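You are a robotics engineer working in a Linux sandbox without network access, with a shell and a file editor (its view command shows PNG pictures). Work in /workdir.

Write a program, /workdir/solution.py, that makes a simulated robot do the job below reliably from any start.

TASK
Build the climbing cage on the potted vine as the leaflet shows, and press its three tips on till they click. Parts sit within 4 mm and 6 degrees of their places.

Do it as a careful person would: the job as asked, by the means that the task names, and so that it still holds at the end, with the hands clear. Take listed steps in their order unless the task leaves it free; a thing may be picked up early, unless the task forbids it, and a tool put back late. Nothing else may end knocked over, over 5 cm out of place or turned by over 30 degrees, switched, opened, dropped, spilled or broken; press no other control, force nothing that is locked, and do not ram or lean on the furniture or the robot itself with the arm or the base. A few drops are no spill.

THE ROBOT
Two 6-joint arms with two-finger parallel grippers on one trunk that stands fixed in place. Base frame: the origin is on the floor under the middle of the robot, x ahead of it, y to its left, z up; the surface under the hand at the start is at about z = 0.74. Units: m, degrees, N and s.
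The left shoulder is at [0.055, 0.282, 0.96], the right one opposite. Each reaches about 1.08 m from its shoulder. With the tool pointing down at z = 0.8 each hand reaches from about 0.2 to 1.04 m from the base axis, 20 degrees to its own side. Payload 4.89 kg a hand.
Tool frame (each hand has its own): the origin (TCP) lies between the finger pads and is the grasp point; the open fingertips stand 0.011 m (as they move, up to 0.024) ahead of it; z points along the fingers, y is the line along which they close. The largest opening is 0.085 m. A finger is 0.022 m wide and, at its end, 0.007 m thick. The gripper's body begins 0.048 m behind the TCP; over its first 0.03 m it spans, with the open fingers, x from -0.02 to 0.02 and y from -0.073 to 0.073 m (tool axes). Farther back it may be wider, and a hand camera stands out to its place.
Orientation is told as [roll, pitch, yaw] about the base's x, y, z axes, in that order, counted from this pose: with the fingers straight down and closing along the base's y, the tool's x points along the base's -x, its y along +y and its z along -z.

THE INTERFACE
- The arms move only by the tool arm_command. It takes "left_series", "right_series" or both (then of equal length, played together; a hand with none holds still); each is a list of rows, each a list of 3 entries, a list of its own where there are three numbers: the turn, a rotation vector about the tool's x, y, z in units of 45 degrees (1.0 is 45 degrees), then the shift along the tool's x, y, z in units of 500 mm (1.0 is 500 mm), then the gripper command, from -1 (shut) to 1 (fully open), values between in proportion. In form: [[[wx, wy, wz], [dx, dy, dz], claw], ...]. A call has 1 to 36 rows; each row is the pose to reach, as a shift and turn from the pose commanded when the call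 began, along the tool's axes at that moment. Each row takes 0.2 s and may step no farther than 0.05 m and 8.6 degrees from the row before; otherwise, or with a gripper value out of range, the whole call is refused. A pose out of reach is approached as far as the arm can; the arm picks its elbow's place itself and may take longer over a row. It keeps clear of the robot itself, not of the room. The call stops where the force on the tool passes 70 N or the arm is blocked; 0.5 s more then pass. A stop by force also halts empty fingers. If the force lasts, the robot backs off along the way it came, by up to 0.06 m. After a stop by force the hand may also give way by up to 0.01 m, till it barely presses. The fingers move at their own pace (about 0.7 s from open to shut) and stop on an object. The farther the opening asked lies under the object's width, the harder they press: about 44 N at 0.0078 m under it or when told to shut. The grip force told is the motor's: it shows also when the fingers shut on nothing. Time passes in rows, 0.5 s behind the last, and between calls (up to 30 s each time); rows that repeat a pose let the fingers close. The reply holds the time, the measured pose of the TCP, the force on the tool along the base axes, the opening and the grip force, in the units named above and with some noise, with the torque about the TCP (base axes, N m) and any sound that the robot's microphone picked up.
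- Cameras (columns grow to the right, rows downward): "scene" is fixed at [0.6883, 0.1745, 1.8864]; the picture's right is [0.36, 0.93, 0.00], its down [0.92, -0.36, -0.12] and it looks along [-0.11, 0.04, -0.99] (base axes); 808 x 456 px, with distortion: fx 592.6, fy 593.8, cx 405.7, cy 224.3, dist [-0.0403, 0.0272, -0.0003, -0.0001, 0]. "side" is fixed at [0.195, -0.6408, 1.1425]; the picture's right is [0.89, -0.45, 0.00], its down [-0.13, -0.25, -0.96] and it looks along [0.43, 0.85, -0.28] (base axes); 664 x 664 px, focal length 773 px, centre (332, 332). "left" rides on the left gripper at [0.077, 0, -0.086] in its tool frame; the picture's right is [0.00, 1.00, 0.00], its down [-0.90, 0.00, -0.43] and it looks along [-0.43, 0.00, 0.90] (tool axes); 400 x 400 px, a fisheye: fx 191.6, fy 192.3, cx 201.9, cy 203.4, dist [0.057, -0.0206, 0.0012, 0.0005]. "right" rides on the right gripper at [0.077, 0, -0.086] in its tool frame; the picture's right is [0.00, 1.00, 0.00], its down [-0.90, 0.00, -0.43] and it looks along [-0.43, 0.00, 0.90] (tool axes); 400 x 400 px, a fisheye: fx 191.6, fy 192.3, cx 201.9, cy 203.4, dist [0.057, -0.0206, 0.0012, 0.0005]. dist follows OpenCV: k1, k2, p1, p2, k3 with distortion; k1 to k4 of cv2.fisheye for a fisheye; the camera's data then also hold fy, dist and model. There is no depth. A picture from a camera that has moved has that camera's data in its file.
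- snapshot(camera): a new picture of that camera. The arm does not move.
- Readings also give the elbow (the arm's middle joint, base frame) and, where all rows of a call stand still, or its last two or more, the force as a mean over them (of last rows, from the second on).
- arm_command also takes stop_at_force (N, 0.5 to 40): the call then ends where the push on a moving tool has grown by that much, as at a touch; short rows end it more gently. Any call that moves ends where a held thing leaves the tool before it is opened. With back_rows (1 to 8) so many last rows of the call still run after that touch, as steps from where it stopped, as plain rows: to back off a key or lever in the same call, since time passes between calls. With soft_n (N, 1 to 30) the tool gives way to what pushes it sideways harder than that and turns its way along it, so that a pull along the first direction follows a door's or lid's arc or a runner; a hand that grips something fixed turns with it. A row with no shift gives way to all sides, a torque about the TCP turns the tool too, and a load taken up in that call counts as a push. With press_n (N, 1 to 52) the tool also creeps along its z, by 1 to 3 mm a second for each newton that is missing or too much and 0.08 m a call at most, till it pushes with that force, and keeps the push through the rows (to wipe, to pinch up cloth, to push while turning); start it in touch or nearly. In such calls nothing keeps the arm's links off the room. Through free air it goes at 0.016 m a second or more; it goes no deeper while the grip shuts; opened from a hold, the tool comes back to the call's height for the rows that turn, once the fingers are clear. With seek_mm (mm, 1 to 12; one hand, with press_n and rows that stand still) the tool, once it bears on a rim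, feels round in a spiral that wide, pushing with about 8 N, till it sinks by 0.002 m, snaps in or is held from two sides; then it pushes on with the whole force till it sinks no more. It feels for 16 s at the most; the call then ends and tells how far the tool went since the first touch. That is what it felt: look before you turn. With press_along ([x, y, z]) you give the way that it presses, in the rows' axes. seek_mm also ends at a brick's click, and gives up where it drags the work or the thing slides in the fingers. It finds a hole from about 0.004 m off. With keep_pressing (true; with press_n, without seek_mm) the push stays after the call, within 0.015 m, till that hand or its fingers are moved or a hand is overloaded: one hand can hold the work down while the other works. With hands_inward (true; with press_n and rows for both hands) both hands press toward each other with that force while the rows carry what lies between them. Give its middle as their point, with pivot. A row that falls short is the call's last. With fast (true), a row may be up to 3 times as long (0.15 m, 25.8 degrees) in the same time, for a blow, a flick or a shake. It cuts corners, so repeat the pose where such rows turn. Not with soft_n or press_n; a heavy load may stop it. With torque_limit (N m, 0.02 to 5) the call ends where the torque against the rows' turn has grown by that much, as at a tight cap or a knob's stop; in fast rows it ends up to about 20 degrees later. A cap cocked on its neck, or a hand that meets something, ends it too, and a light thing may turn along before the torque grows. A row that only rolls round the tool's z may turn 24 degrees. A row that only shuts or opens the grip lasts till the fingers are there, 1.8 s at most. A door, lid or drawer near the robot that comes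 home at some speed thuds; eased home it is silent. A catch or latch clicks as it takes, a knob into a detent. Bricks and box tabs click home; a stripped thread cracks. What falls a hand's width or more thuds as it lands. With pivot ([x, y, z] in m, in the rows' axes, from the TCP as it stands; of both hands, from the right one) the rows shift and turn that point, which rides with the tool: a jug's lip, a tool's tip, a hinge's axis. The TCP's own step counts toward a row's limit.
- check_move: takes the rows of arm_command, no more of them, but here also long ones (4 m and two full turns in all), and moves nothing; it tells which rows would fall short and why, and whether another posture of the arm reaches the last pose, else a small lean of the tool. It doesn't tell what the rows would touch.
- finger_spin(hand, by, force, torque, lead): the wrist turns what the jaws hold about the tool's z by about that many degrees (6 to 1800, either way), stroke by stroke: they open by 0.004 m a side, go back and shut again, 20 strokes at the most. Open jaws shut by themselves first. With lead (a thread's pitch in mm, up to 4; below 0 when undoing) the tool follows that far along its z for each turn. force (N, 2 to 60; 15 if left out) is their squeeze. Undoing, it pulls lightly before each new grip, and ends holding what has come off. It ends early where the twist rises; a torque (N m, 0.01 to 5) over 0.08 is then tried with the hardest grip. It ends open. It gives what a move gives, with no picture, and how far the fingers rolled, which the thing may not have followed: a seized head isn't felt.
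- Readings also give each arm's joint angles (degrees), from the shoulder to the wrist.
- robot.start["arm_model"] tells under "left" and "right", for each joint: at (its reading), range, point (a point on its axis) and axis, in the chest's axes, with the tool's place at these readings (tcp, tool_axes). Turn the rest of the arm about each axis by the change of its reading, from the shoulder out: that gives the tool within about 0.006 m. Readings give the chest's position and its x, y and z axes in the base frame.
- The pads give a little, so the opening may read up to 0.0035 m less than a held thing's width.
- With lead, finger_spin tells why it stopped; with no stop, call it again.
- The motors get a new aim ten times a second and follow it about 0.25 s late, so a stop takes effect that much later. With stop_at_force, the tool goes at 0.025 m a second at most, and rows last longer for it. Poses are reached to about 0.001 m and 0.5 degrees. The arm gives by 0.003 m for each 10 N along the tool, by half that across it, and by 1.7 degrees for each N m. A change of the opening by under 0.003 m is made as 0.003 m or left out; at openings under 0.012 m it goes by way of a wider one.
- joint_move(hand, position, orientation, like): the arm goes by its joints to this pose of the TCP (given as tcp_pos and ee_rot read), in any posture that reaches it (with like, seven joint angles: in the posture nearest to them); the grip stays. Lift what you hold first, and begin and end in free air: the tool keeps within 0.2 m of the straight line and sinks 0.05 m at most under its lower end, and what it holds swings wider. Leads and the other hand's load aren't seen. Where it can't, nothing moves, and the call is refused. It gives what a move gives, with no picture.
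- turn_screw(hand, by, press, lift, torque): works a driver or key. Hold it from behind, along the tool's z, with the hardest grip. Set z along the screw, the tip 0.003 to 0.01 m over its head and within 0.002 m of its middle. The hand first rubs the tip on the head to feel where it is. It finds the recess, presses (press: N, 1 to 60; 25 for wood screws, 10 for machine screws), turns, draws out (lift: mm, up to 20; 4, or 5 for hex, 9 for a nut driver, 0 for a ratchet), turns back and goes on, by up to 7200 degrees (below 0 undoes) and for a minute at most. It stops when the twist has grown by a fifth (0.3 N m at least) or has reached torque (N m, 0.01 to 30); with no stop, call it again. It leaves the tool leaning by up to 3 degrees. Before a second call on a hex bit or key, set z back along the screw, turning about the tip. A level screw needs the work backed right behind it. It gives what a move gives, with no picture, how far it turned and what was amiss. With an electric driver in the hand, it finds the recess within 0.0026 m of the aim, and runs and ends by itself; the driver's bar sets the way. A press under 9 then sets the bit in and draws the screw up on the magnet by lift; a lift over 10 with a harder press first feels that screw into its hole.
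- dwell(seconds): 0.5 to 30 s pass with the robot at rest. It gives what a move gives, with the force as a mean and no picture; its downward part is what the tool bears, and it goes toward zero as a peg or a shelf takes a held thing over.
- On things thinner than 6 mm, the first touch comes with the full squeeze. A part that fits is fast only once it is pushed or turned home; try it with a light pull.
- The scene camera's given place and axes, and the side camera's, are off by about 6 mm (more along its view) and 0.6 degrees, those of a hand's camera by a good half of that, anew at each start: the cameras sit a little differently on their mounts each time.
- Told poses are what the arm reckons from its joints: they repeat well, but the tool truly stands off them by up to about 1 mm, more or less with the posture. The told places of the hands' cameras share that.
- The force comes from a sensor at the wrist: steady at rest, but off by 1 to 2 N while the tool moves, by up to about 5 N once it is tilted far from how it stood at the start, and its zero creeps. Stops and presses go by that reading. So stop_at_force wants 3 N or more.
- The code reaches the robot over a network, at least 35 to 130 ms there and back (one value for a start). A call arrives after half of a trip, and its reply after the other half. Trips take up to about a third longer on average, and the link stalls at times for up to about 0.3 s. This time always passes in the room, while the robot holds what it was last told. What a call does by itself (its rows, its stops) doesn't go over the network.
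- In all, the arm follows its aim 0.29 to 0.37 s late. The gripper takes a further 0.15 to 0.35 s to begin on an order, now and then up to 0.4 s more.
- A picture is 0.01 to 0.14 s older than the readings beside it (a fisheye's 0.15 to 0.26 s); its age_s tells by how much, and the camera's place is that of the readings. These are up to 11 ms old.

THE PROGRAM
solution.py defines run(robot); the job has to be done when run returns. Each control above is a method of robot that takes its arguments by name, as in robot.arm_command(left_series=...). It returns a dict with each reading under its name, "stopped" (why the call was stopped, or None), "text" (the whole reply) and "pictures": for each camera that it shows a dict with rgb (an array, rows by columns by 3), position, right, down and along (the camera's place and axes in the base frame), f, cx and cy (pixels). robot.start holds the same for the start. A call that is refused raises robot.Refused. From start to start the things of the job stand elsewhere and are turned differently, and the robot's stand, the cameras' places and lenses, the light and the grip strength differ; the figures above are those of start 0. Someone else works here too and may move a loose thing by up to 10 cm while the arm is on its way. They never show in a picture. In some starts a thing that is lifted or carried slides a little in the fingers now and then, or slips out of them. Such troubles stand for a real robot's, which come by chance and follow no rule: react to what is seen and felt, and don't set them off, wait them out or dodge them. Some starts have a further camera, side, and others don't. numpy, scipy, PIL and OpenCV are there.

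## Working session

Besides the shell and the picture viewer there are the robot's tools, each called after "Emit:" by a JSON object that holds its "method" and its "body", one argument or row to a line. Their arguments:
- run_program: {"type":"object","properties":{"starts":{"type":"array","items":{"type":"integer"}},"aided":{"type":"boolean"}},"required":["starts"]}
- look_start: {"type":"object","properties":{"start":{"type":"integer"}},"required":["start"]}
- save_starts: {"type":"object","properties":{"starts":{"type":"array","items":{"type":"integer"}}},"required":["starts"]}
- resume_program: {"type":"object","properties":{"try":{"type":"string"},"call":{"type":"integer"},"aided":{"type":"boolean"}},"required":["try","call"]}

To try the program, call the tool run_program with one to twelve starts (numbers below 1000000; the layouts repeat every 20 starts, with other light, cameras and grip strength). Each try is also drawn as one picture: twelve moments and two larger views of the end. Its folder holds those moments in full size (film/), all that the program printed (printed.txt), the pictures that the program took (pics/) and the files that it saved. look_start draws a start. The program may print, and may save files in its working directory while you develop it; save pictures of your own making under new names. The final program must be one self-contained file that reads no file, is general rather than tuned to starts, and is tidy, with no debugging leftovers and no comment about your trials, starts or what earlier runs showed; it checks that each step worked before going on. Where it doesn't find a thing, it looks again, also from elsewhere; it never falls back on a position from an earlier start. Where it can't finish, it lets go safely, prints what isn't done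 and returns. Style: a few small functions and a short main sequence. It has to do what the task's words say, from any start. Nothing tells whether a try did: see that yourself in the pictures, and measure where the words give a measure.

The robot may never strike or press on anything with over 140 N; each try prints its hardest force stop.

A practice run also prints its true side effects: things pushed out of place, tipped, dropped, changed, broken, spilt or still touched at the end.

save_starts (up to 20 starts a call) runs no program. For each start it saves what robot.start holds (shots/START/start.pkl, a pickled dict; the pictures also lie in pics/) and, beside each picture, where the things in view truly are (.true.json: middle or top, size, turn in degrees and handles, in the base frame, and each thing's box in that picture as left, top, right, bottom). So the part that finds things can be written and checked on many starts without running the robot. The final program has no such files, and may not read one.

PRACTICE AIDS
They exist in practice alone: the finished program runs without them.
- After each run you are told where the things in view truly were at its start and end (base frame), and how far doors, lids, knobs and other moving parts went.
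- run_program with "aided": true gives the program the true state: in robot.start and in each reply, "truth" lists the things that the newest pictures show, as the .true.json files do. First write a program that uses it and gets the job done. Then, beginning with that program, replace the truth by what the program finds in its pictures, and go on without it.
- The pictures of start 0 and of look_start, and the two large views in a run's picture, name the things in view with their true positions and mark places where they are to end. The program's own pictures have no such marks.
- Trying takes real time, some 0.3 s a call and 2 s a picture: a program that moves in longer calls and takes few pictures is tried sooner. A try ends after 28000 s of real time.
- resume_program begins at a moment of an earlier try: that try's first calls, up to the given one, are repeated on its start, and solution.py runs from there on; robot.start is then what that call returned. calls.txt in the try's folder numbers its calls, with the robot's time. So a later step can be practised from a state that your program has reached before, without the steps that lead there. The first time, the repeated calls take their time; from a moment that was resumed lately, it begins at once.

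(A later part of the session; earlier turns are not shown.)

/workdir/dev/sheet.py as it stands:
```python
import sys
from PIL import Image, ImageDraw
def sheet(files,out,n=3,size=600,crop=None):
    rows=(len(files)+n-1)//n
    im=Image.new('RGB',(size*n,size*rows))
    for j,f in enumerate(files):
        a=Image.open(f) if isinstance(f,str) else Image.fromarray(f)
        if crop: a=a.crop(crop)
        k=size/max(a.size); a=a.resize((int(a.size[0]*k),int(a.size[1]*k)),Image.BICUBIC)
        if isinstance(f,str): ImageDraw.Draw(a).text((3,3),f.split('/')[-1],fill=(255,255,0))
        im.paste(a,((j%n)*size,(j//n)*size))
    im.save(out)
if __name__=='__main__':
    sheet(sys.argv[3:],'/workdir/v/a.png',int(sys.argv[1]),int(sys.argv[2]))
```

Emit:
{"method": "run_program", "body": {
  "starts": [205,68,69,70,72,73,76,79],
  "aided": true
}}

```text
start 205: the program ran to its end; ended at 1136 s after 750 calls; force stops 0; side effects: none; picture: runs/022_start205/film.png
truly, at the start (base frame, m): potted vine middle [0.603, 0.175, 0.825], turned -89.0 degrees; long stake middle [0.648, 0.042, 0.813], turned -90.0 degrees; long stake middle [0.648, -0.02, 0.813], turned -90.0 degrees; long stake middle [0.648, -0.082, 0.813], turned -90.0 degrees; cage hoop middle [0.59, 0.593, 0.755], turned 9.0 degrees; short stake middle [0.59, 0.042, 0.795], turned -90.0 degrees; short stake middle [0.59, -0.02, 0.795], turned -90.0 degrees; short stake middle [0.59, -0.082, 0.795], turned -90.0 degrees; cage hoop middle [0.576, 0.395, 0.755], turned -100.0 degrees; stake tip middle [0.703, -0.015, 0.75], turned -92.0 degrees; stake tip middle [0.478, -0.064, 0.75], turned 44.0 degrees; stake tip middle [0.557, -0.064, 0.759], turned 172.0 degrees; stake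 board middle [0.59, -0.02, 0.753], turned -90.0 degrees; tea towel middle [0.806, -0.182, 0.763], its own corners [[0.816, -0.044, 0.741], [0.737, -0.189, 0.741], [0.878, -0.29, 0.741], [0.884, -0.15, 0.752]], 23% lying open; fittings board middle [0.86, 0.44, 1.392], turned -90.0 degrees; hoop board middle [0.604, 0.516, 0.744], turned -81.0 degrees
truly, at the end (base frame, m): potted vine middle [0.603, 0.175, 0.825], turned -89.0 degrees; long stake middle [0.577, 0.127, 0.894], turned -26.0 degrees; long stake middle [0.575, 0.221, 0.894], turned -75.0 degrees; long stake middle [0.658, 0.176, 0.894], turned -89.0 degrees; cage hoop middle [0.601, 0.179, 1.013], turned 121.0 degrees; short stake middle [0.576, 0.127, 0.988], turned -43.0 degrees; short stake middle [0.575, 0.222, 0.988], turned -47.0 degrees; short stake middle [0.658, 0.176, 0.988], turned -54.0 degrees; cage hoop middle [0.601, 0.172, 0.936], turned -119.0 degrees; stake tip middle [0.576, 0.127, 1.034], turned 149.0 degrees; stake tip middle [0.575, 0.222, 1.033], turned -174.0 degrees; stake tip middle [0.658, 0.176, 1.033], turned 150.0 degrees; hoop board middle [0.604, 0.516, 0.744], turned -81.0 degrees
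Setback: the hoop slipped out.
Setback: injected.
The cage is built and its tips are pressed on.
troubles ['#247', '#247', '#501'] heard ['snap', 'snap', 'snap'] mounted 11 cpu 108

start 68: the program ran to its end; ended at 1079 s after 722 calls; force stops 0; side effects: none; picture: runs/022_start68/film.png
truly, at the start (base frame, m): potted vine middle [0.579, 0.227, 0.825], turned 160.0 degrees; long stake middle [0.648, 0.042, 0.813], turned -90.0 degrees; long stake middle [0.648, -0.02, 0.813], turned -90.0 degrees; long stake middle [0.648, -0.082, 0.813], turned -90.0 degrees; cage hoop middle [0.589, 0.631, 0.755], turned -120.0 degrees; short stake middle [0.59, 0.042, 0.795], turned -90.0 degrees; short stake middle [0.59, -0.02, 0.795], turned -90.0 degrees; short stake middle [0.59, -0.082, 0.795], turned -90.0 degrees; cage hoop middle [0.576, 0.428, 0.755], turned -179.0 degrees; stake tip middle [0.46, 0.029, 0.75], turned -138.0 degrees; stake tip middle [0.532, -0.02, 0.763], turned -90.0 degrees; stake tip middle [0.479, -0.099, 0.75], turned 168.0 degrees; stake board middle [0.59, -0.02, 0.753], turned -90.0 degrees; hoop board middle [0.597, 0.494, 0.744], turned -88.0 degrees; name plate middle [0.775, 0.44, 1.41], turned -90.0 degrees; rack rail middle [0.805, 0.125, 1.386], turned -90.0 degrees
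truly, at the end (base frame, m): potted vine middle [0.579, 0.227, 0.825], turned 159.0 degrees; long stake middle [0.56, 0.176, 0.894], turned -21.0 degrees; long stake middle [0.544, 0.27, 0.894], turned -34.0 degrees; long stake middle [0.634, 0.237, 0.894], turned -79.0 degrees; cage hoop middle [0.577, 0.225, 1.013], turned -110.0 degrees; short stake middle [0.56, 0.176, 0.988], turned -40.0 degrees; short stake middle [0.544, 0.27, 0.988], turned -25.0 degrees; short stake middle [0.633, 0.238, 0.988], turned -61.0 degrees; cage hoop middle [0.577, 0.23, 0.936], turned 130.0 degrees; stake tip middle [0.56, 0.176, 1.033], turned 56.0 degrees; stake tip middle [0.544, 0.27, 1.033], turned -56.0 degrees; stake tip middle [0.633, 0.237, 1.033], turned -87.0 degrees; hoop board middle [0.597, 0.494, 0.744], turned -88.0 degrees
Setback: the fingers missed the hoop.
Setback: injected.
The cage is built and its tips are pressed on.
troubles ['#243', '#477'] heard ['snap', 'snap', 'snap'] mounted 11 cpu 104

start 69: the program ran to its end; ended at 933 s after 623 calls; force stops 0; side effects: none; picture: runs/022_start69/film.png
truly, at the start (base frame, m): potted vine middle [0.551, 0.208, 0.825], turned -50.0 degrees; long stake middle [0.648, 0.042, 0.813], turned -90.0 degrees; long stake middle [0.648, -0.02, 0.813], turned -90.0 degrees; long stake middle [0.648, -0.082, 0.813], turned -90.0 degrees; cage hoop middle [0.578, 0.567, 0.755], turned 63.0 degrees; short stake middle [0.59, 0.042, 0.795], turned -90.0 degrees; short stake middle [0.59, -0.02, 0.795], turned -90.0 degrees; short stake middle [0.59, -0.082, 0.795], turned -90.0 degrees; cage hoop middle [0.534, 0.401, 0.755], turned -11.0 degrees; stake tip middle [0.522, 0.053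, 0.759], turned 10.0 degrees; stake tip middle [0.527, -0.054, 0.759], turned 104.0 degrees; stake tip middle [0.54, -0.15, 0.75], turned 54.0 degrees; tea towel middle [0.806, -0.182, 0.763], its own corners [[0.816, -0.044, 0.741], [0.737, -0.189, 0.741], [0.878, -0.29, 0.741], [0.884, -0.15, 0.752]], 23% lying open; stake board middle [0.59, -0.02, 0.753], turned -90.0 degrees; hoop board middle [0.593, 0.502, 0.744], turned -95.0 degrees; yellow t-shirt middle [0.808, 0.124, 0.772], its own corners (two of the hem, then the upper outer ends) [[0.729, 0.12, 0.741], [0.801, 0.128, 0.741], [0.857, 0.026, 0.741], [0.753, 0.201, 0.741]], the middle of its top edge [0.892, 0.102, 0.745], 20% lying open
truly, at the end (base frame, m): potted vine middle [0.551, 0.208, 0.825], turned -50.0 degrees; long stake middle [0.562, 0.154, 0.894], turned 10.0 degrees; long stake middle [0.499, 0.226, 0.894], turned 11.0 degrees; long stake middle [0.593, 0.244, 0.894], turned -47.0 degrees; cage hoop middle [0.548, 0.21, 1.013], turned 161.0 degrees; short stake middle [0.561, 0.154, 0.988], turned -62.0 degrees; short stake middle [0.5, 0.226, 0.988], turned -25.0 degrees; short stake middle [0.592, 0.244, 0.988], turned -58.0 degrees; cage hoop middle [0.555, 0.211, 0.936], turned 41.0 degrees; stake tip middle [0.561, 0.154, 1.033], turned 178.0 degrees; stake tip middle [0.5, 0.226, 1.033], turned -179.0 degrees; stake tip middle [0.592, 0.244, 1.033], turned 37.0 degrees; hoop board middle [0.593, 0.502, 0.744], turned -95.0 degrees
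Setback: injected.
The cage is built and its tips are pressed on.
troubles ['#400'] heard ['snap', 'snap', 'snap'] mounted 11 cpu 88

start 70: the program ran to its end; ended at 1043 s after 667 calls; force stops 0; side effects: none; picture: runs/022_start70/film.png
truly, at the start (base frame, m): potted vine middle [0.608, 0.122, 0.825], turned 3.0 degrees; long stake middle [0.658, -0.065, 0.813], turned -94.0 degrees; long stake middle [0.654, -0.127, 0.813], turned -94.0 degrees; long stake middle [0.65, -0.189, 0.813], turned -94.0 degrees; cage hoop middle [0.597, 0.495, 0.755], turned 177.0 degrees; short stake middle [0.6, -0.061, 0.795], turned -94.0 degrees; short stake middle [0.596, -0.123, 0.795], turned -94.0 degrees; short stake middle [0.592, -0.185, 0.795], turned -94.0 degrees; cage hoop middle [0.526, 0.314, 0.755], turned 109.0 degrees; stake tip middle [0.525, -0.033, 0.759], turned 34.0 degrees; stake tip middle [0.557, -0.081, 0.759], turned -156.0 degrees; stake tip middle [0.468, -0.098, 0.75], turned -36.0 degrees; stake board middle [0.596, -0.123, 0.753], turned -94.0 degrees; tea towel middle [0.806, -0.282, 0.763], its own corners [[0.816, -0.144, 0.741], [0.737, -0.289, 0.741], [0.878, -0.39, 0.741], [0.884, -0.25, 0.752]], 23% lying open; hoop board middle [0.576, 0.394, 0.744], turned -97.0 degrees; cage leaflet middle [0.829, 0.434, 0.873], turned -83.0 degrees
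truly, at the end (base frame, m): potted vine middle [0.609, 0.12, 0.825], turned 1.0 degrees; long stake middle [0.562, 0.092, 0.894], turned -61.0 degrees; long stake middle [0.657, 0.094, 0.894], turned -85.0 degrees; long stake middle [0.607, 0.175, 0.894], turned -15.0 degrees; cage hoop middle [0.605, 0.119, 1.013], turned -149.0 degrees; short stake middle [0.562, 0.091, 0.988], turned -33.0 degrees; short stake middle [0.656, 0.094, 0.988], turned -45.0 degrees; short stake middle [0.607, 0.174, 0.988], turned -21.0 degrees; cage hoop middle [0.605, 0.118, 0.936], turned -148.0 degrees; stake tip middle [0.562, 0.091, 1.033], turned -178.0 degrees; stake tip middle [0.656, 0.094, 1.033], turned 171.0 degrees; stake tip middle [0.607, 0.175, 1.033], turned 21.0 degrees; hoop board middle [0.576, 0.394, 0.744], turned -97.0 degrees; stake board middle [0.596, -0.123, 0.753], turned -94.0 degrees
Setback: injected.
The cage is built and its tips are pressed on.
troubles ['#402'] heard ['snap', 'snap', 'snap'] mounted 11 cpu 91

start 72: the program ran to its end; ended at 1029 s after 685 calls; force stops 0; side effects: none; picture: runs/022_start72/film.png
truly, at the start (base frame, m): potted vine middle [0.57, 0.218, 0.825], turned 21.0 degrees; long stake middle [0.688, 0.052, 0.813], turned -86.0 degrees; long stake middle [0.692, -0.01, 0.813], turned -86.0 degrees; long stake middle [0.696, -0.072, 0.813], turned -86.0 degrees; cage hoop middle [0.657, 0.633, 0.755], turned -78.0 degrees; short stake middle [0.63, 0.048, 0.795], turned -86.0 degrees; short stake middle [0.634, -0.014, 0.795], turned -86.0 degrees; short stake middle [0.638, -0.076, 0.795], turned -86.0 degrees; cage hoop middle [0.585, 0.438, 0.755], turned 8.0 degrees; stake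 tip middle [0.582, -0.122, 0.753], turned 7.0 degrees; stake tip middle [0.558, 0.09, 0.75], turned -99.0 degrees; stake tip middle [0.561, -0.019, 0.759], turned -118.0 degrees; hoop board middle [0.623, 0.511, 0.744], turned -89.0 degrees; cage leaflet middle [0.886, 0.512, 0.873], turned -96.0 degrees; stake board middle [0.634, -0.014, 0.753], turned -86.0 degrees; name plate middle [0.825, 0.44, 1.41], turned -90.0 degrees
truly, at the end (base frame, m): potted vine middle [0.571, 0.216, 0.825], turned 18.0 degrees; long stake middle [0.535, 0.175, 0.894], turned -40.0 degrees; long stake middle [0.625, 0.205, 0.894], turned -51.0 degrees; long stake middle [0.553, 0.269, 0.894], turned -25.0 degrees; cage hoop middle [0.568, 0.214, 1.013], turned -131.0 degrees; short stake middle [0.535, 0.175, 0.988], turned -46.0 degrees; short stake middle [0.624, 0.205, 0.988], turned -57.0 degrees; short stake middle [0.554, 0.269, 0.988], turned -32.0 degrees; cage hoop middle [0.574, 0.216, 0.936], turned -12.0 degrees; stake tip middle [0.554, 0.269, 1.033], turned 163.0 degrees; stake tip middle [0.535, 0.175, 1.033], turned -95.0 degrees; stake tip middle [0.624, 0.205, 1.033], turned 149.0 degrees; hoop board middle [0.623, 0.511, 0.744], turned -89.0 degrees
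truly, parts that move: brown carton back top flap turns from 90 (shut) to 0 (open) degrees: 0 at the start, 0 to 0 on the way, 0 at the end
Setback: injected.
Setback: the left hand did not get there: stopped in row 11 (left hand): the held thing left the tool; the commanded pose is now the measured one.
The cage is built and its tips are pressed on.
troubles ['#398', '#402'] heard ['thud', 'snap', 'snap', 'snap'] mounted 11 cpu 98

start 73: the program ran to its end; ended at 1024 s after 685 calls; force stops 0; side effects: none; picture: runs/022_start73/film.png
truly, at the start (base frame, m): potted vine middle [0.532, 0.131, 0.825], turned 173.0 degrees; long stake middle [0.69, -0.045, 0.813], turned -85.0 degrees; long stake middle [0.696, -0.107, 0.813], turned -85.0 degrees; long stake middle [0.701, -0.169, 0.813], turned -85.0 degrees; cage hoop middle [0.649, 0.544, 0.755], turned 128.0 degrees; short stake middle [0.632, -0.05, 0.795], turned -85.0 degrees; short stake middle [0.638, -0.112, 0.795], turned -85.0 degrees; short stake middle [0.643, -0.174, 0.795], turned -85.0 degrees; cage hoop middle [0.671, 0.382, 0.755], turned -89.0 degrees; stake tip middle [0.529, -0.17, 0.75], turned -153.0 degrees; stake tip middle [0.599, -0.06, 0.759], turned -69.0 degrees; stake tip middle [0.592, -0.164, 0.759], turned -75.0 degrees; tea towel middle [0.856, -0.282, 0.763], its own corners [[0.866, -0.144, 0.741], [0.787, -0.289, 0.741], [0.928, -0.39, 0.741], [0.934, -0.25, 0.752]], 23% lying open; stake board middle [0.638, -0.112, 0.753], turned -85.0 degrees; hoop board middle [0.635, 0.459, 0.744], turned -90.0 degrees; yellow t-shirt middle [0.858, 0.024, 0.772], its own corners (two of the hem, then the upper outer ends) [[0.779, 0.02, 0.741],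 [0.851, 0.028, 0.741], [0.907, -0.074, 0.741], [0.803, 0.101, 0.741]], the middle of its top edge [0.942, 0.002, 0.745], 20% lying open
truly, at the end (base frame, m): potted vine middle [0.532, 0.13, 0.825], turned 173.0 degrees; long stake middle [0.526, 0.075, 0.894], turned 15.0 degrees; long stake middle [0.488, 0.163, 0.894], turned -13.0 degrees; long stake middle [0.583, 0.153, 0.894], turned -67.0 degrees; cage hoop middle [0.53, 0.132, 1.013], turned 143.0 degrees; short stake middle [0.526, 0.075, 0.988], turned -51.0 degrees; short stake middle [0.488, 0.163, 0.988], turned -21.0 degrees; short stake middle [0.582, 0.152, 0.988], turned -53.0 degrees; cage hoop middle [0.532, 0.126, 0.936], turned -96.0 degrees; stake tip middle [0.582, 0.152, 1.033], turned -68.0 degrees; stake tip middle [0.526, 0.075, 1.033], turned 166.0 degrees; stake tip middle [0.488, 0.163, 1.033], turned -179.0 degrees; hoop board middle [0.635, 0.459, 0.744], turned -90.0 degrees
Setback: injected.
The cage is built and its tips are pressed on.
troubles ['#411'] heard ['snap', 'snap', 'snap'] mounted 11 cpu 93

start 76: the program ran to its end; ended at 1037 s after 696 calls; force stops 0; side effects: none; picture: runs/022_start76/film.png
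truly, at the start (base frame, m): potted vine middle [0.5, 0.153, 0.825], turned 13.0 degrees; long stake middle [0.648, -0.008, 0.813], turned -90.0 degrees; long stake middle [0.648, -0.07, 0.813], turned -90.0 degrees; long stake middle [0.648, -0.132, 0.813], turned -90.0 degrees; cage hoop middle [0.55, 0.612, 0.755], turned 174.0 degrees; short stake middle [0.59, -0.008, 0.795], turned -90.0 degrees; short stake middle [0.59, -0.07, 0.795], turned -90.0 degrees; short stake middle [0.59, -0.132, 0.795], turned -90.0 degrees; cage hoop middle [0.58, 0.379, 0.755], turned -52.0 degrees; stake tip middle [0.535, -0.034, 0.759], turned -8.0 degrees; stake tip middle [0.558, -0.098, 0.759], turned 96.0 degrees; stake tip middle [0.489, -0.125, 0.75], turned -170.0 degrees; yellow t-shirt middle [0.808, 0.075, 0.772], its own corners (two of the hem, then the upper outer ends) [[0.729, 0.07, 0.741], [0.801, 0.079, 0.741], [0.857, -0.024, 0.741], [0.753, 0.151, 0.741]], the middle of its top edge [0.892, 0.052, 0.745], 20% lying open; cage leaflet middle [0.839, 0.478, 0.873], turned -93.0 degrees; rack rail middle [0.805, 0.075, 1.386], turned -90.0 degrees; tea towel middle [0.806, -0.232, 0.763], its own corners [[0.816, -0.093, 0.741], [0.737, -0.239, 0.741], [0.878, -0.339, 0.741], [0.884, -0.2, 0.752]], 23% lying open
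truly, at the end (base frame, m): potted vine middle [0.5, 0.152, 0.825], turned 12.0 degrees; long stake middle [0.459, 0.115, 0.894], turned -49.0 degrees; long stake middle [0.552, 0.135, 0.894], turned -62.0 degrees; long stake middle [0.488, 0.205, 0.894], turned -21.0 degrees; cage hoop middle [0.499, 0.156, 1.013], turned 102.0 degrees; short stake middle [0.458, 0.115, 0.988], turned -44.0 degrees; short stake middle [0.552, 0.134, 0.988], turned -59.0 degrees; short stake middle [0.488, 0.205, 0.988], turned -17.0 degrees; cage hoop middle [0.497, 0.149, 0.936], turned -137.0 degrees; stake tip middle [0.459, 0.115, 1.033], turned 133.0 degrees; stake tip middle [0.552, 0.134, 1.033], turned 152.0 degrees; stake tip middle [0.488, 0.205, 1.033], turned 81.0 degrees; hoop board middle [0.58, 0.495, 0.744], turned -91.0 degrees
truly, parts that move: brown carton back bottom flap turns from 90 (shut) to 0 (open) degrees: 0 at the start, 0 to 0 on the way, 0 at the end
Setback: injected.
The cage is built and its tips are pressed on.
troubles ['#140', '#447'] heard ['snap', 'snap', 'snap'] mounted 11 cpu 94

start 79: the program ran to its end; ended at 994 s after 653 calls; force stops 0; side effects: none; picture: runs/022_start79/film.png
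truly, at the start (base frame, m): potted vine middle [0.622, 0.112, 0.825], turned -4.0 degrees; long stake middle [0.748, -0.058, 0.813], turned -90.0 degrees; long stake middle [0.748, -0.12, 0.813], turned -90.0 degrees; long stake middle [0.748, -0.182, 0.813], turned -90.0 degrees; cage hoop middle [0.645, 0.529, 0.755], turned 103.0 degrees; short stake middle [0.69, -0.058, 0.795], turned -90.0 degrees; short stake middle [0.69, -0.12, 0.795], turned -90.0 degrees; short stake middle [0.69, -0.182, 0.795], turned -90.0 degrees; cage hoop middle [0.634, 0.316, 0.755], turned -154.0 degrees; stake tip middle [0.795, -0.103, 0.75], turned -66.0 degrees; stake tip middle [0.655, -0.14, 0.759], turned -172.0 degrees; stake tip middle [0.636, -0.048, 0.759], turned 116.0 degrees; stake board middle [0.69, -0.12, 0.753], turned -90.0 degrees; hoop board middle [0.681, 0.406, 0.744], turned -91.0 degrees; tea towel middle [0.906, -0.282, 0.763], its own corners [[0.916, -0.144, 0.741], [0.837, -0.289, 0.741], [0.978, -0.39, 0.741], [0.984, -0.25, 0.752]], 23% lying open; cage leaflet middle [0.927, 0.41, 0.873], turned -93.0 degrees
truly, at the end (base frame, m): potted vine middle [0.54, 0.158, 0.825], turned -4.0 degrees; long stake middle [0.491, 0.134, 0.894], turned -66.0 degrees; long stake middle [0.586, 0.127, 0.894], turned -79.0 degrees; long stake middle [0.545, 0.213, 0.894], turned -33.0 degrees; cage hoop middle [0.54, 0.162, 1.013], turned 86.0 degrees; short stake middle [0.491, 0.134, 0.988], turned -34.0 degrees; short stake middle [0.586, 0.127, 0.988], turned -54.0 degrees; short stake middle [0.544, 0.212, 0.988], turned -43.0 degrees; cage hoop middle [0.538, 0.156, 0.936], turned -154.0 degrees; stake tip middle [0.585, 0.127, 1.033], turned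 79.0 degrees; stake tip middle [0.544, 0.212, 1.033], turned 148.0 degrees; stake tip middle [0.491, 0.134, 1.033], turned 180.0 degrees
Setback: injected.
The cage is built and its tips are pressed on.
troubles ['#402'] heard ['snap', 'snap', 'snap'] mounted 11 cpu 90
```

```bash
cd /workdir && for s in 205 68 69 70 72 73 76 79; do echo "--- $s"; grep -A9 "FAULT tilt" runs/022_start$s/log.txt | grep -v "^==" | grep "FAULT\|fit#\|stop_at_force\|TROUBLE" | cut -c1-230; done
```

```text
--- 205
!! FAULT tilt 8 260.28590597064795
  t247.9 #169 r n28 {'stop_at_force': 5} at [572.1 209.3 930.4] err [-0.4  1.2 16. ] F[ 3.5  4.1 -1.4] gap 15.6 j6 -71 |stopped in row 16 (right hand): the force on the tool changed by as much as was asked; the commanded pose now 
 fit#24 [38, 39] [601.9 174.5 739.5] 0.63/186 0.88/262 | long stake* [38.5  0.5 78.7] lean 151.3/-180 m0.80/157 moved [ 0.3 -0.1 -0.6] 1.7deg
 fit#25 [40, 41] [602.1 174.5 739.5] 0.75/209 0.91/246 | long stake* [38.6  0.5 78. ] lean 151.1/-180 m0.87/153 moved [ 0.1  0.  -0.7] 0.2deg
  t262.1 #179 r n28 {'stop_at_force': 5} at [575.1 218.4 915.9] err [-0.   0.3  1.5] F[1.6 0.4 1.9] gap 15.6 j6 -70 
!! FAULT tilt 8 268.34893066484165
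  t642.3 #438 r n18 {'stop_at_force': 5} at [573.2 209.3 991.6] err [-0.  -0.4  3.9] F[1.5 0.3 0.1] gap 15.6 j6 -34 |stopped in row 18 (right hand): the force on the tool changed by as much as was asked; the commanded pose now lie
 fit#66 [99, 100] [603.3 174.9 739.6] 0.39/49 0.95/102 0.83/98 0.77/134 0.87/513 0.89/218 | short stake [575.2 222.1 942. ] lean 1.0/-103 m0.81/225 moved [ 0.1  0.6 -1.3] 7.4deg
--- 68
!! FAULT tilt 8 26.138673905623364
  t249.9 #173 r n28 {'stop_at_force': 5} at [553.1 269.2 926.4] err [-0.7 -0.6 13.1] F[-0.5 -0.3  0.2] gap 15.7 j6 -42 |stopped in row 21 (right hand): the force on the tool changed by as much as was asked; the commanded pose now 
 fit#24 [40, 41] [578.9 227.5 739.8] 0.67/203 0.95/331 | long stake* [39.5  0.2 76.9] lean 149.4/180 m0.82/178 moved [0.1 0.1 0.2] 0.4deg
 fit#25 [42, 43] [578.7 227.5 739.8] 0.62/188 0.92/334 | long stake* [40.   0.  76.6] lean 148.0/180 m0.80/171 moved [ 0.5 -0.1 -0.3] 1.3deg
  t263.8 #183 r n28 {'stop_at_force': 5} at [543.4 262.8 916.3] err [ 0.1 -0.5  2.3] F[ 0.3 -0.8  3.7] gap 15.7 j6 -41 
!! FAULT tilt 8 32.62840760449399
  t595.9 #414 r n18 {'stop_at_force': 5} at [550.5 269.1 993. ] err [0.4 0.1 2.9] F[ 0.2 -0.3  3.2] gap 15.7 j6 -47 
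 fit#62 [96, 97] [579.  227.4 740.1] 0.49/87 0.94/111 0.76/120 0.56/62 0.93/651 0.91/249 | short stake [543.8 269.9 942.2] lean 0.5/94 m0.95/233 moved [-0.9 -0.5 -0.7] 7.6deg
--- 69
!! FAULT tilt 8 105.28498283047975
  t242.4 #169 r n28 {'stop_at_force': 5} at [496.6 236.1 927.2] err [-0.5  0.5 12. ] F[1.2 1.  0.5] gap 15.2 j6 -74 |stopped in row 21 (right hand): the force on the tool changed by as much as was asked; the commanded pose now lie
 fit#24 [38, 39] [550.6 208.5 739.6] 0.75/199 0.95/236 | long stake* [38.8  0.2 78.8] lean 151.4/180 m0.88/155 moved [ 1.1  0.1 -0.7] 1.0deg
 fit#25 [40, 41] [550.7 208.9 739.5] 0.72/210 0.96/276 | long stake* [38.   0.3 80.9] lean 151.8/180 m0.81/151 moved [-0.7  0.1  2.1] 0.4deg
  t256.0 #179 r n28 {'stop_at_force': 5} at [501.1 223.6 917.1] err [0.1 0.8 0.3] F[0.1 0.4 0. ] gap 15.2 j6 -78 
!! FAULT tilt 8 113.98491679343988
  t497.6 #338 r n19 {'stop_at_force': 5} at [496.3 226.7 992.4] err [-0.2  0.1  3.2] F[1.2 0.2 0.8] gap 15.2 j6 -48 |stopped in row 19 (right hand): the force on the tool changed by as much as was asked; the commanded pose now lie
 fit#46 [78, 79] [551.3 208.8 739.5] 0.63/86 0.94/119 0.78/90 0.75/88 0.83/534 0.91/213 | short stake [499.8 225.9 941.7] lean 0.5/125 m0.87/217 moved [ 0.4 -0.3 -0.8] 7.7deg
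--- 70
!! FAULT tilt 8 314.6859311493854
  t257.8 #170 r n28 {'stop_at_force': 5} at [660.8  84.6 925.4] err [-0.9  0.1 13.7] F[-0.9 -0.2  0.2] gap 15.0 j6 -17 |stopped in row 20 (right hand): the force on the tool changed by as much as was asked; the commanded pose now 
 fit#23 [38, 39] [607.7 121.3 739.9] 0.69/220 0.84/351 | long stake* [38.4  0.4 75.8] lean 150.1/-180 m0.83/177 moved [ 0.  -0.1  0.1] 0.3deg
 fit#24 [40, 41] [607.3 121.6 739.8] 0.71/220 0.77/325 | long stake* [38.5  0.5 75.6] lean 149.4/-180 m0.88/189 moved [ 0.1  0.1 -0.2] 0.7deg
  t271.9 #180 r n28 {'stop_at_force': 5} at [652.8  92.6 915. ] err [ 0.  -0.   2.5] F[ 0.  -1.   4.3] gap 15.0 j6 -17 
!! FAULT tilt 8 315.6820642043467
  t530.5 #339 r n18 {'stop_at_force': 5} at [659.   85.4 992.6] err [0.1 0.2 2.9] F[-0.1 -0.6  0.2] gap 15.0 j6 -30 |stopped in row 18 (right hand): the force on the tool changed by as much as was asked; the commanded pose now lie
 fit#45 [78, 79] [607.6 120.  739.6] 0.72/106 0.86/166 0.72/106 0.93/182 0.93/648 0.99/262 | short stake [655.6  94.  941.6] lean 0.2/-33 m0.84/210 moved [-0.2  0.1 -1. ] 7.8deg
--- 72
!! FAULT tilt 8 293.1006639494399
  t251.7 #170 r n28 {'stop_at_force': 5} at [626.2 195.2 924.7] err [-0.   0.3 13.3] F[-1.8 -0.1  0.6] gap 15.6 j6 -27 |stopped in row 20 (right hand): the force on the tool changed by as much as was asked; the commanded pose now 
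 fit#24 [38, 39] [569.4 218.4 740.2] 0.72/239 0.76/288 | long stake* [38.2  0.  75.9] lean 149.6/-180 m0.95/194 moved [-0.3 -0.   0.6] 0.3deg
 fit#25 [40, 41] [569.4 218.3 740.3] 0.70/230 0.71/280 | long stake* [38.6  0.1 75.8] lean 149.9/-180 m0.91/181 moved [ 0.4  0.  -0. ] 0.3deg
  t265.3 #180 r n28 {'stop_at_force': 5} at [622.2 205.  915.3] err [0.5 0.1 2.1] F[-2.3 -0.9  4.1] gap 15.6 j6 -27 
!! FAULT tilt 8 301.61135799269596
  t501.8 #336 r n18 {'stop_at_force': 5} at [626.7 196.6 994.1] err [ 0.  -0.5  3.5] F[-1.3  0.5  0.2] gap 15.6 j6 -21 |stopped in row 18 (right hand): the force on the tool changed by as much as was asked; the commanded pose now 
 fit#46 [78, 79] [570.3 216.4 740.1] 0.52/88 0.66/133 0.81/108 0.92/159 0.91/552 0.92/280 | short stake [624.1 205.  942.1] lean 0.5/-52 m0.88/233 moved [-0.3  0.3 -1.5] 7.7deg
--- 73
!! FAULT tilt 8 275.80310569271205
  t253.0 #181 r n28 {'stop_at_force': 5} at [489.2 149.8 926. ] err [-0.   0.3 10.4] F[1.5 1.1 0.5] gap 15.2 j6 -62 |stopped in row 22 (right hand): the force on the tool changed by as much as was asked; the commanded pose now lie
 fit#26 [43, 44] [531.4 131.2 740. ] 0.59/174 0.91/312 | long stake* [38.6 -0.  79.6] lean 153.0/180 m0.91/180 moved [-1.1  0.   0. ] 0.9deg
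 fit#27 [45, 46] [531.6 131.2 739.9] 0.64/184 0.87/299 | long stake* [38.4 -0.  79.9] lean 153.4/180 m0.91/177 moved [-0.2 -0.   0.3] 0.5deg
  t266.8 #191 r n28 {'stop_at_force': 5} at [487.8 162.7 917.5] err [0.1 0.3 0.9] F[1.7 2.1 1.6] gap 15.2 j6 -61 
!! FAULT tilt 8 279.31393682565795
  t501.8 #348 r n18 {'stop_at_force': 5} at [488.9 152.9 992.7] err [ 0.2 -0.1  2.5] F[0.5 0.1 5.2] gap 15.2 j6 -53 
 fit#48 [83, 84] [531.6 131.4 740. ] 0.48/54 0.89/108 0.82/78 0.77/116 0.82/497 0.94/242 | short stake [487.8 164.  942. ] lean 0.5/-66 m0.93/234 moved [-0.2  0.4 -0.5] 7.9deg
--- 76
!! FAULT tilt 8 309.521484359454
  t314.3 #218 r n28 {'stop_at_force': 5} at [556.1 123.9 926.3] err [-0.9  0.1 13.9] F[0.5 2.  1.7] gap 15.7 j6 -20 |stopped in row 20 (right hand): the force on the tool changed by as much as was asked; the commanded pose now lie
 fit#32 [51, 52] [499.  153.  740.5] 0.77/248 0.76/283 | long stake* [39.8  0.6 77.3] lean 150.0/-180 m0.92/194 moved [1.2 0.1 1.6] 0.2deg
 fit#33 [53, 54] [499.  152.8 740.4] 0.72/219 0.74/288 | long stake* [38.8  0.6 76.5] lean 150.5/-180 m0.95/201 moved [-1.1 -0.  -0.9] 0.5deg
  t328.1 #228 r n28 {'stop_at_force': 5} at [549.4 133.1 916.1] err [-0.3  0.1  2. ] F[ 0.1 -0.6  3.8] gap 15.7 j6 -20 
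!! FAULT tilt 8 312.47110351218
  t563.7 #384 r n18 {'stop_at_force': 5} at [554.7 126.1 992.9] err [ 0.  -0.   3.4] F[0.2 0.6 1.5] gap 15.7 j6 -23 |stopped in row 18 (right hand): the force on the tool changed by as much as was asked; the commanded pose now lie
 fit#54 [91, 92] [499.  151.7 740.2] 0.52/87 0.72/120 0.77/111 0.81/136 0.90/591 0.92/243 | short stake [551.2 134.2 942.2] lean 0.2/-6 m0.89/200 moved [-0.4 -0.2 -1.2] 7.9deg
--- 79
!! FAULT tilt 8 8.218875966202177
  t250.1 #170 r n28 {'stop_at_force': 5} at [595.9 126.3 927.1] err [-0.1  0.1 15.1] F[1.5 0.7 0.2] gap 15.6 j6 -5 |stopped in row 18 (right hand): the force on the tool changed by as much as was asked; the commanded pose now lies
 fit#23 [38, 39] [541.2 157.9 740. ] 0.73/229 0.75/307 | long stake* [40.3  0.9 74.5] lean 149.3/-180 m0.94/199 moved [ 0.9  0.3 -0.4] 0.9deg
 fit#24 [40, 41] [540.7 158.1 740. ] 0.74/247 0.64/264 | long stake* [39.7  0.8 74.5] lean 149.1/-180 m0.95/196 moved [-0.6 -0.1 -0. ] 0.2deg
  t264.0 #180 r n28 {'stop_at_force': 5} at [583.5 123.8 915.7] err [-0.  -0.1  3.4] F[2.3 1.  1.5] gap 15.6 j6 -5 |stopped in row 28 (right hand): the force on the tool changed by as much as was asked; the commanded pose now lies
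!! FAULT tilt 8 12.4102072709411
  t509.6 #339 r n18 {'stop_at_force': 5} at [592.2 125.3 992.9] err [-0.2 -0.2  3.4] F[1.2 0.9 1.7] gap 15.6 j6 -26 |stopped in row 18 (right hand): the force on the tool changed by as much as was asked; the commanded pose now lie
 fit#45 [78, 79] [541.3 157.6 739.8] 0.57/107 0.80/131 0.69/91 0.79/129 0.89/614 0.91/184 | short stake [586.4 127.3 942.1] lean 0.1/77 m0.90/205 moved [-0.1  0.1 -1.2] 8.0deg
```

```bash
cd /workdir && for s in 205 68 72 76; do echo "--- $s"; grep -B8 -A3 "TROUBLE" runs/022_start$s/log.txt | grep -v injected | cut -c1-250 | head -48; done
```

```text
--- 205
  t357.2 #240 l n1  at [586.8 453.2 775.8] err [0. 0. 0.] F[-0.2  0.   0.3] gap 8.7 j6 -28 
== mount #240 left
  t359.4 #241 l n7  at [586.9 452.6 800.4] err [ 0.1 -0.6 -0.4] F[-0.1  0.1 -0.4] gap 8.7 j6 -28 
  t360.7 #242 l n3  at [586.5 452.8 825.4] err [-0.4  0.2  0. ] F[-0.1  0.  -0.4] gap 8.7 j6 -28 
== try_on #242 left
  t366.0 #244 l n22  at [ 630.8  223.  1012.7] err [0.8 0.6 0.6] F[-0.2  0.6 -0.1] gap 8.4 j6 -22 
  t367.0 #245 l n1 {'stop_at_force': 5} at [ 629.9  223.6 1012.6] err [-0.1  1.2  0.5] F[-0.7  0.4 -0.1] gap 8.0 j6 -22 
  t368.7 #247 r n16  at [ 403.9 -307.5 1078.8] err [-122.9 -437.2   14. ] F[ 0.8 -0.7  0.1] gap 20.1 j6 -6 |stopped in row 1 (left hand): the held thing left the tool; the commanded pose is now the measured one
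!! TROUBLE try_on the right hand did not get there: stopped in row 1 (left hand): the held thing left the tool; the commanded pose is now the measured one
!! TROUBLE mount the hoop slipped out
== build #247
  t370.0 #248 l n1  at [ 630.   223.5 1012.6] err [0. 0. 0.] F[-0.2  0.4  0.4] gap 20.1 j6 -22 
  t371.3 #250 r n2  at [ 399.6 -329.7 1080.1] err [-0.4  0.3  0.1] F[ 0.9 -0.4 -0.3] gap 20.1 j6 -8 
--
 fit#73 [112] hoop [587.3 591.5 749.8] lean 0.1/-65 m0.95/401 moved [-0.1 -0.3  0.4] 0.4deg
  t732.5 #497 l n4  at [607.6 643.4 795.6] err [0.4 0.  0.4] F[-0.2  0.6  0.3] gap 20.1 j6 -56 
  t735.0 #498 l n9 {'stop_at_force': 6} at [606.8 643.8 774.3] err [-0.3  0.5 -0.9] F[-0.8  0.4  0.2] gap 20.1 j6 -56 
  t736.7 #499 l n1  at [606.8 643.7 774.4] err [ 0.  -0.1  0.1] F[-0.6  0.5 -0.1] gap 8.4 j6 -56 
== mount #499 left
  t738.9 #500 l n7  at [606.4 643.5 799.9] err [-0.4 -0.2  0.5] F[-0.4  0.3 -0.3] gap 8.4 j6 -56 
  t740.2 #501 l n3  at [606.8 643.6 824.7] err [ 0.4  0.1 -0.2] F[-0.5  0.3 -0.6] gap 8.4 j6 -56 
!! FAULT hoop
== build #501
  t742.3 #502 l n7  at [606.5 643.5 850. ] err [-0.3 -0.1  0.3] F[-0.6  0.6 -0.4] gap 8.4 j6 -56 
  t743.7 #503 l n3  at [606.2 643.3 874.7] err [-0.3 -0.2 -0.3] F[-0.4  0.7 -0.4] gap 8.4 j6 -56 
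--- 68
  t344.7 #234 l n16  at [587.1 437.6 851.4] err [0.4 0.2 0.2] F[0.2 0.2 0.3] gap 19.9 j6 44 
 find#32 hoop [55, 56]  [579.9 427.5 749. ] lean 0.1/29 m0.91/998
== take #236 left hoop [579.9 427.5 749. ] lean 0.1/29 m0.91/2998
  t349.1 #238 l n8  at [551.7 475.1 825.5] err [-0.5  0.1  0.5] F[0.  0.4 0.6] gap 19.9 j6 8 
 fit#33 [57] hoop [580.2 427.5 749.2] lean 0.2/79 m0.95/425 moved [ 0.3 -0.1  0.1] 0.2deg
  t351.9 #241 l n4  at [552.2 475.  794.9] err [ 0.   0.  -0.1] F[0.2 1.3 1. ] gap 19.9 j6 8 
  t353.7 #242 l n8 {'stop_at_force': 6} at [551.9 475.  784.9] err [-0.2  0.   9.9] F[1.  0.8 1.8] gap 19.9 j6 8 |stopped in row 6 (left hand): the force on the tool changed by as much as was asked; the commanded pose now lies on the row's line, as f
  t354.6 #243 l n1  at [551.9 475.  784.9] err [0. 0. 0.] F[0.7 0.5 1.3] gap 19.9 j6 8 
!! TROUBLE take the fingers missed the hoop
== build #243
  t356.8 #244 l n7  at [552.  474.9 835.2] err [-0.2 -0.3  0.3] F[-0.4  0.9 -0.4] gap 19.9 j6 8 
  t360.0 #246 l n12  at [ 400.1  507.8 1079.7] err [ 0.1 -2.2 -0.3] F[0.1 0.4 0.4] gap 19.9 j6 -37 
--
 fit#69 [109] hoop [591.7 634.  749. ] lean 0.2/-129 m0.96/433 moved [ 0.2 -0.1 -0. ] 0.3deg
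  t683.2 #473 l n4  at [536.5 634.1 794.5] err [ 0.  -0.1 -0.6] F[0.3 0.7 0.3] gap 18.5 j6 51 
  t685.5 #474 l n8 {'stop_at_force': 6} at [536.4 634.1 775.5] err [-0.1 -0.   0.4] F[0.2 0.6 0.5] gap 18.5 j6 51 
  t686.9 #475 l n1  at [536.3 634.1 775.5] err [-0.1  0.   0. ] F[-0.1  0.9  0.4] gap 8.4 j6 51 
== mount #475 left
  t689.0 #476 l n7  at [536.3 633.8 800.7] err [ 0.  -0.3  0.2] F[0.  0.5 0. ] gap 8.4 j6 51 
  t690.4 #477 l n3  at [536.  633.9 825.5] err [-0.3  0.1 -0.2] F[ 0.7  1.  -0.5] gap 8.4 j6 51 
!! FAULT hoop
== build #477
  t692.5 #478 l n7  at [536.  633.8 850.3] err [ 0.  -0.1 -0.2] F[-0.1  0.9 -0.1] gap 8.4 j6 51 
  t693.9 #479 l n3  at [535.8 633.6 875.9] err [-0.2 -0.2  0.6] F[-0.2  1.  -0.2] gap 8.4 j6 51 
--- 72
 fit#53 [91] hoop [657.  636.2 750.3] lean 0.3/-41 m0.96/401 moved [ 0.3 -0.2  0.2] 0.3deg
  t588.0 #394 l n3  at [645.5 690.4 796.9] err [0.  0.1 0.8] F[ 0.3  0.6 -0.3] gap 18.4 j6 -25 
  t590.4 #395 l n9 {'stop_at_force': 6} at [645.3 690.5 775.4] err [-0.1  0.2 -0.7] F[-0.2  0.6 -0.2] gap 18.4 j6 -25 
  t592.0 #396 l n1  at [645.3 690.5 775.5] err [0.  0.  0.1] F[-0.1  0.4 -0.3] gap 8.3 j6 -25 
== mount #396 left
  t594.1 #397 l n7  at [645.2 689.9 800.4] err [-0.1 -0.6 -0.1] F[-0.2  0.5 -1.4] gap 8.3 j6 -25 
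  t595.3 #398 l n3  at [645.3 690.2 825.5] err [0.1 0.3 0.1] F[-0.1  0.4 -1.9] gap 8.3 j6 -25 
!! FAULT hoop
== build #398
  t597.4 #399 l n7  at [645.3 690.4 850.8] err [0.  0.2 0.3] F[-0.2  0.4 -1.4] gap 8.3 j6 -25 
  t598.6 #400 l n3  at [645.3 689.9 875.5] err [ 0.  -0.5 -0.3] F[-0.8  0.9 -2.1] gap 8.3 j6 -25 
  ** heard thud call 402
  t601.7 #402 l n26  at [ 563.1  629.2 1013.6] err [163.1 119.2 -66.4] F[-0.3  1.1 -1.2] gap 0.0 j6 -29 |stopped in row 11 (left hand): the held thing left the tool; the commanded pose is now the measured one
!! TROUBLE build the left hand did not get there: stopped in row 11 (left hand): the held thing left the tool; the commanded pose is now the measured one
== build #402
  t603.0 #403 l n1  at [ 563.1  629.2 1013.5] err [ 0.   0.  -0.1] F[-0.3  1.  -1.4] gap 20.1 j6 -29 
  t605.7 #405 l n9  at [ 399.8  509.7 1080. ] err [-0.2 -0.3  0. ] F[ 0.7  0.7 -0.2] gap 20.1 j6 -37 
--- 76
 fit#19 [29, 30] [498.8 152.9 739.9] 0.71/233 | long stake* [36.7  0.8 78.9] lean 153.0/-180 m0.85/149 moved [-0.6  0.3  0.9] 0.5deg
  t180.2 #132 r n3  at [488.7 204.  947.6] err [ 0.7  0.3 -0.3] F[0.6 0.  0.3] gap 15.2 j6 -62 
  t183.1 #133 r n28 {'stop_at_force': 5} at [488.  203.8 937.9] err [ 0.   0.1 23. ] F[0.4 3.2 1.1] gap 15.2 j6 -63 |stopped in row 12 (right hand): the force on the tool changed by as much as was asked; the commanded pose now lies on the row's line,
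  t184.6 #134 r n4  at [488.5 203.3 951.8] err [ 0.5 -0.4 -0.1] F[ 0.6 -0.2 -0.1] gap 15.2 j6 -63 
 fit#20 [31, 32] [498.7 152.9 740. ] 0.71/223 | long stake* [37.1  0.9 78.9] lean 153.0/-180 m0.84/145 moved [0.4 0.2 0. ] 0.0deg
  t187.1 #138 r n2  at [488.2 204.4 948. ] err [ 0.3  0.4 -0.1] F[ 0.5 -0.4  0.3] gap 15.2 j6 -62 
  t191.6 #139 r n28 {'stop_at_force': 5} at [487.7 204.7 928.3] err [-0.2  0.7 13.2] F[0.8 1.9 0.4] gap 15.2 j6 -62 |stopped in row 19 (right hand): the force on the tool changed by as much as was asked; the commanded pose now lies on the row's line,
  t193.5 #140 r n6  at [487.6 203.6 953. ] err [-0.3 -0.4  0.9] F[0.5 0.8 0.3] gap 15.2 j6 -62 
!! TROUBLE try_on the long stake won't go on
  t195.6 #141 r n7  at [487.6 203.6 978. ] err [0. 0. 0.] F[ 0.3  0.  -0.6] gap 15.2 j6 -62 
  t196.9 #142 r n3  at [ 487.7  203.5 1002.6] err [ 0.1 -0.1 -0.4] F[0.2 0.1 0.4] gap 15.2 j6 -62 
== check_pot #142 left
--
 fit#61 [104] hoop [553.5 610.4 749.8] lean 0.3/39 m0.95/428 moved [-0.  -0.2  0.3] 0.1deg
  t651.2 #443 l n4  at [531.1 660.8 795.2] err [-0.1 -0.2 -0.1] F[-0.8 -0.4  0.2] gap 18.4 j6 -18 
  t653.5 #444 l n8 {'stop_at_force': 6} at [531.5 660.8 774.8] err [ 0.3 -0.1 -0.5] F[-1.1  0.   0.8] gap 18.4 j6 -17 
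  t654.9 #445 l n1  at [531.4 660.8 774.7] err [-0.1  0.  -0.1] F[-1.  -0.8  1.1] gap 8.3 j6 -17 
== mount #445 left
  t657.0 #446 l n7  at [531.4 660.7 800.4] err [ 0.  -0.1  0.7] F[ 0.1 -0.3  0. ] gap 8.3 j6 -17 
  t658.3 #447 l n3  at [531.3 660.8 825. ] err [-0.1  0.1 -0.4] F[-0.8 -0.9  0.5] gap 8.3 j6 -17 
!! FAULT hoop
== build #447
  t660.4 #448 l n7  at [531.2 661.4 850.4] err [-0.1  0.6  0.4] F[-0.1  0.6 -0.3] gap 8.3 j6 -17 
  t661.7 #449 l n3  at [531.3 661.5 874.8] err [ 0.1  0.1 -0.6] F[ 0.  -0.4  0.3] gap 8.3 j6 -17 
```

```bash
cd /workdir && sed -n '/== calibrate/,/TROUBLE/p' runs/022_start76/log.txt | grep "mount\|fit#\|find#" | cut -c1-220; sed -n '/TROUBLE try_on/,/== let_go/p' runs/022_start76/log.txt | head -40 | cut -c1-220; python3 dev/rv.py -f 022_76 19 20
```

```text
 fit#5 [7, 8, 9, 10, 11, 12, 13] hoop [577.4 381.3 749.3] lean 0.1/-1 m0.92/3054 moved [-2.1 -0.5  0.3] 0.1deg
 mount [-1.1 -1.7 -1.1] [-0.   0.2  0.2]
 fit#6 [7, 8, 9, 10, 11, 12, 13] hoop [577.4 381.3 749.3] lean 0.1/-3 m0.92/3052 moved [0. 0. 0.] 0.0deg
 mount [-0.  0.  0.] [0. 0. 0.]
 find#7 hoop [7, 8, 9, 10, 11, 12, 13]  [577.4 381.3 749.3] lean 0.1/-2 m0.92/3034;  [553.5 611.2 749.3] lean 0.2/11 m0.93/1644
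 find#8 short stake [14, 15, 16]  [588.9  -9.6 748.2] lean 0.3/57 m0.95/299;  [588.7 -71.2 748. ] lean 0.5/41 m0.93/290;  [ 589.1 -132.5  747.7] lean 0.3/-92 m0.87/273
 find#9 long stake [14, 15, 16]  [646.7  -9.6 748.3] lean 0.2/61 m0.98/424;  [ 646.5 -133.4  747.9] lean 0.1/83 m0.95/412;  [646.8 -71.4 748.1] lean 0.2/127 m0.90/363
 fit#10 [14, 15, 16, 17, 18, 19, 20, 21] [589.6  -7.5 749.4] 0.96/835 0.93/817 | short stake [ 589.8 -131.1  749.1] lean 0.1/-91 m0.88/789 moved [1.2 1.6 0.1] 0.1deg
 mount [0.  1.6 0.1] [-0.1  0.4 -0.1]
 fit#11 [14, 15, 16, 17, 18, 19, 20, 21] [589.6  -7.5 749.4] 0.95/839 0.93/811 | short stake [ 589.8 -131.   749.1] lean 0.1/-89 m0.88/793 moved [0. 0. 0.] 0.0deg
 mount [-0.1  0.   0. ] [0. 0. 0.]
 find#12 short stake [14, 15, 16, 17, 18, 19, 20, 21]  [589.5  -7.6 749.5] lean 0.2/50 m0.96/842;  [589.5 -69.3 749.4] lean 0.3/-12 m0.91/808;  [ 589.9 -131.1  749.1] lean 0.1/-88 m0.88/799
 find#13 long stake [14, 15, 16, 17, 18, 19, 20, 21]  [647.4  -7.4 749.5] lean 0.1/10 m0.95/1119;  [ 647.6 -131.2  749.1] lean 0.1/-95 m0.93/1138;  [647.6 -69.3 749.3] lean 0.0/26 m0.91/1009
 find#14 tip [14, 15, 16, 17, 18, 19, 20, 21]  [542.8 -99.1 759.2] lean 89.7/6 m0.99/538;  [536.6 -19.9 759.5] lean 89.9/-98 m1.00/522;  [ 491.9 -138.3  751. ] lean 91.4/101 m0.95/509
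 find#15 long stake [22, 23]  [ 647.5 -131.3  749.5] lean 0.1/-48 m0.98/324
 fit#16 [24] long stake [ 647.5 -131.3  749.1] lean 0.1/-159 m1.00/218 moved [ 0.  -0.  -0.4] 0.2deg
== mount #112 right
 fit#17 [25, 26] [499.2 152.6 740.1] 0.73/249 | long stake* [37.8  0.4 75.7] lean 150.7/-180 m0.94/169 moved [-1.1  0.3  0.4] 0.9deg
 fit#18 [27, 28] [498.9 152.7 740. ] 0.71/236 | long stake* [37.3  0.5 78. ] lean 152.5/-180 m0.87/153 moved [-0.5  0.1  2.3] 1.8deg
 fit#19 [29, 30] [498.8 152.9 739.9] 0.71/233 | long stake* [36.7  0.8 78.9] lean 153.0/-180 m0.85/149 moved [-0.6  0.3  0.9] 0.5deg
 fit#20 [31, 32] [498.7 152.9 740. ] 0.71/223 | long stake* [37.1  0.9 78.9] lean 153.0/-180 m0.84/145 moved [0.4 0.2 0. ] 0.0deg
!! TROUBLE try_on the long stake won't go on
  t195.6 #141 r n7  at [487.6 203.6 978. ] err [0. 0. 0.] F[ 0.3  0.  -0.6] gap 15.2 j6 -62 
  t196.9 #142 r n3  at [ 487.7  203.5 1002.6] err [ 0.1 -0.1 -0.4] F[0.2 0.1 0.4] gap 15.2 j6 -62 
== check_pot #142 left
  t205.5 #145 r n35  at [ 399.1 -330.5 1080.2] err [-0.9 -0.5  0.2] F[0.4 0.4 0.1] gap 15.2 j6 -7 
  t207.7 #147 l n7  at [492.6 161.6 965.4] err [-0.4  0.1 -0.3] F[0.3 0.6 1.8] gap 20.0 j6 -48 
  t213.1 #151 l n17  at [489.8 149.  965.4] err [ 0.5  0.2 -0.3] F[-0.3 -0.4  0.3] gap 20.0 j6 47 
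  t217.2 #155 l n11  at [560.9 134.5 928.3] err [-0.7 -0.1  0.2] F[-0.9 -0.3 -0.2] gap 20.0 j6 0 
 fit#21 [33, 34, 35] potted vine [499.3 151.8 740.1] lean 0.0/-8 m0.79/445 moved [-1.6 -0.5  0.1] 0.0deg
 fit#22 [33, 34, 35] potted vine [523.3 164.1 740.1] lean 0.0/-22 m0.35/195 moved [ 1.8 -0.5  0.1] 0.0deg
 fit#23 [33, 34, 35] potted vine [499.1 151.8 740.1] lean 0.0/-28 m0.79/438 moved [ 0.4 -1.1  0.1] 0.0deg
  t222.8 #159 l n16  at [ 401.5  510.1 1080.1] err [1.5 0.1 0.1] F[-0.5  0.   0.4] gap 20.0 j6 -38 
== try_on #159 right
  t231.4 #162 r n35  at [ 487.3  202.6 1007.1] err [-0.7 -0.1 -0.1] F[ 0.8 -0.1  0. ] gap 15.2 j6 -45 
  t233.5 #163 r n7 {'stop_at_force': 5} at [488.4 202.3 973.2] err [ 0.4 -0.4 -0. ] F[ 0.9 -0.5  0.1] gap 15.2 j6 -46 
  t238.2 #165 l n16  at [ 467.5  281.  1056.5] err [ 0.3  0.4 -0.3] F[0.2 0.1 0.7] gap 20.0 j6 -92 
 fit#24 [36, 37] [498.3 152.7 740.2] 0.66/219 | long stake* [38.1  0.8 76.5] lean 150.8/-180 m0.91/179 moved [ 1.  -0.1 -2.4] 2.2deg
  t241.3 #169 r n5  at [486.9 202.3 950.3] err [-0.1 -0.  -0.3] F[-0.2  0.6  0.4] gap 15.2 j6 -45 
 fit#25 [38, 39] [498.3 152.9 740.4] 0.61/212 | long stake* [35.7  0.6 77.1] lean 153.4/180 m0.89/160 moved [-2.4 -0.2  0.6] 2.6deg
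  t243.6 #173 r n1  at [487.  204.3 951. ] err [-0.   0.3  0.7] F[ 1.1  0.2 -0.2] gap 15.2 j6 -45 
 fit#26 [40, 41] [498.3 153.  740.5] 0.64/217 | long stake* [36.2  0.6 77. ] lean 153.3/180 m0.87/152 moved [ 0.6 -0.  -0.2] 0.1deg
  t246.3 #177 r n3  at [487.7 204.5 946.3] err [ 0.5  0.  -0.2] F[0.2 0.  0.2] gap 15.2 j6 -45 
  t252.6 #178 r n28 {'stop_at_force': 5} at [487.3 205.  915.6] err [0.1 0.5 2.1] F[0.7 1.8 1.6] gap 15.2 j6 -45 |stopped in row 28 (right hand): the force on the tool changed by as much as was asked; the commanded pose 
== let_go #178 right
```

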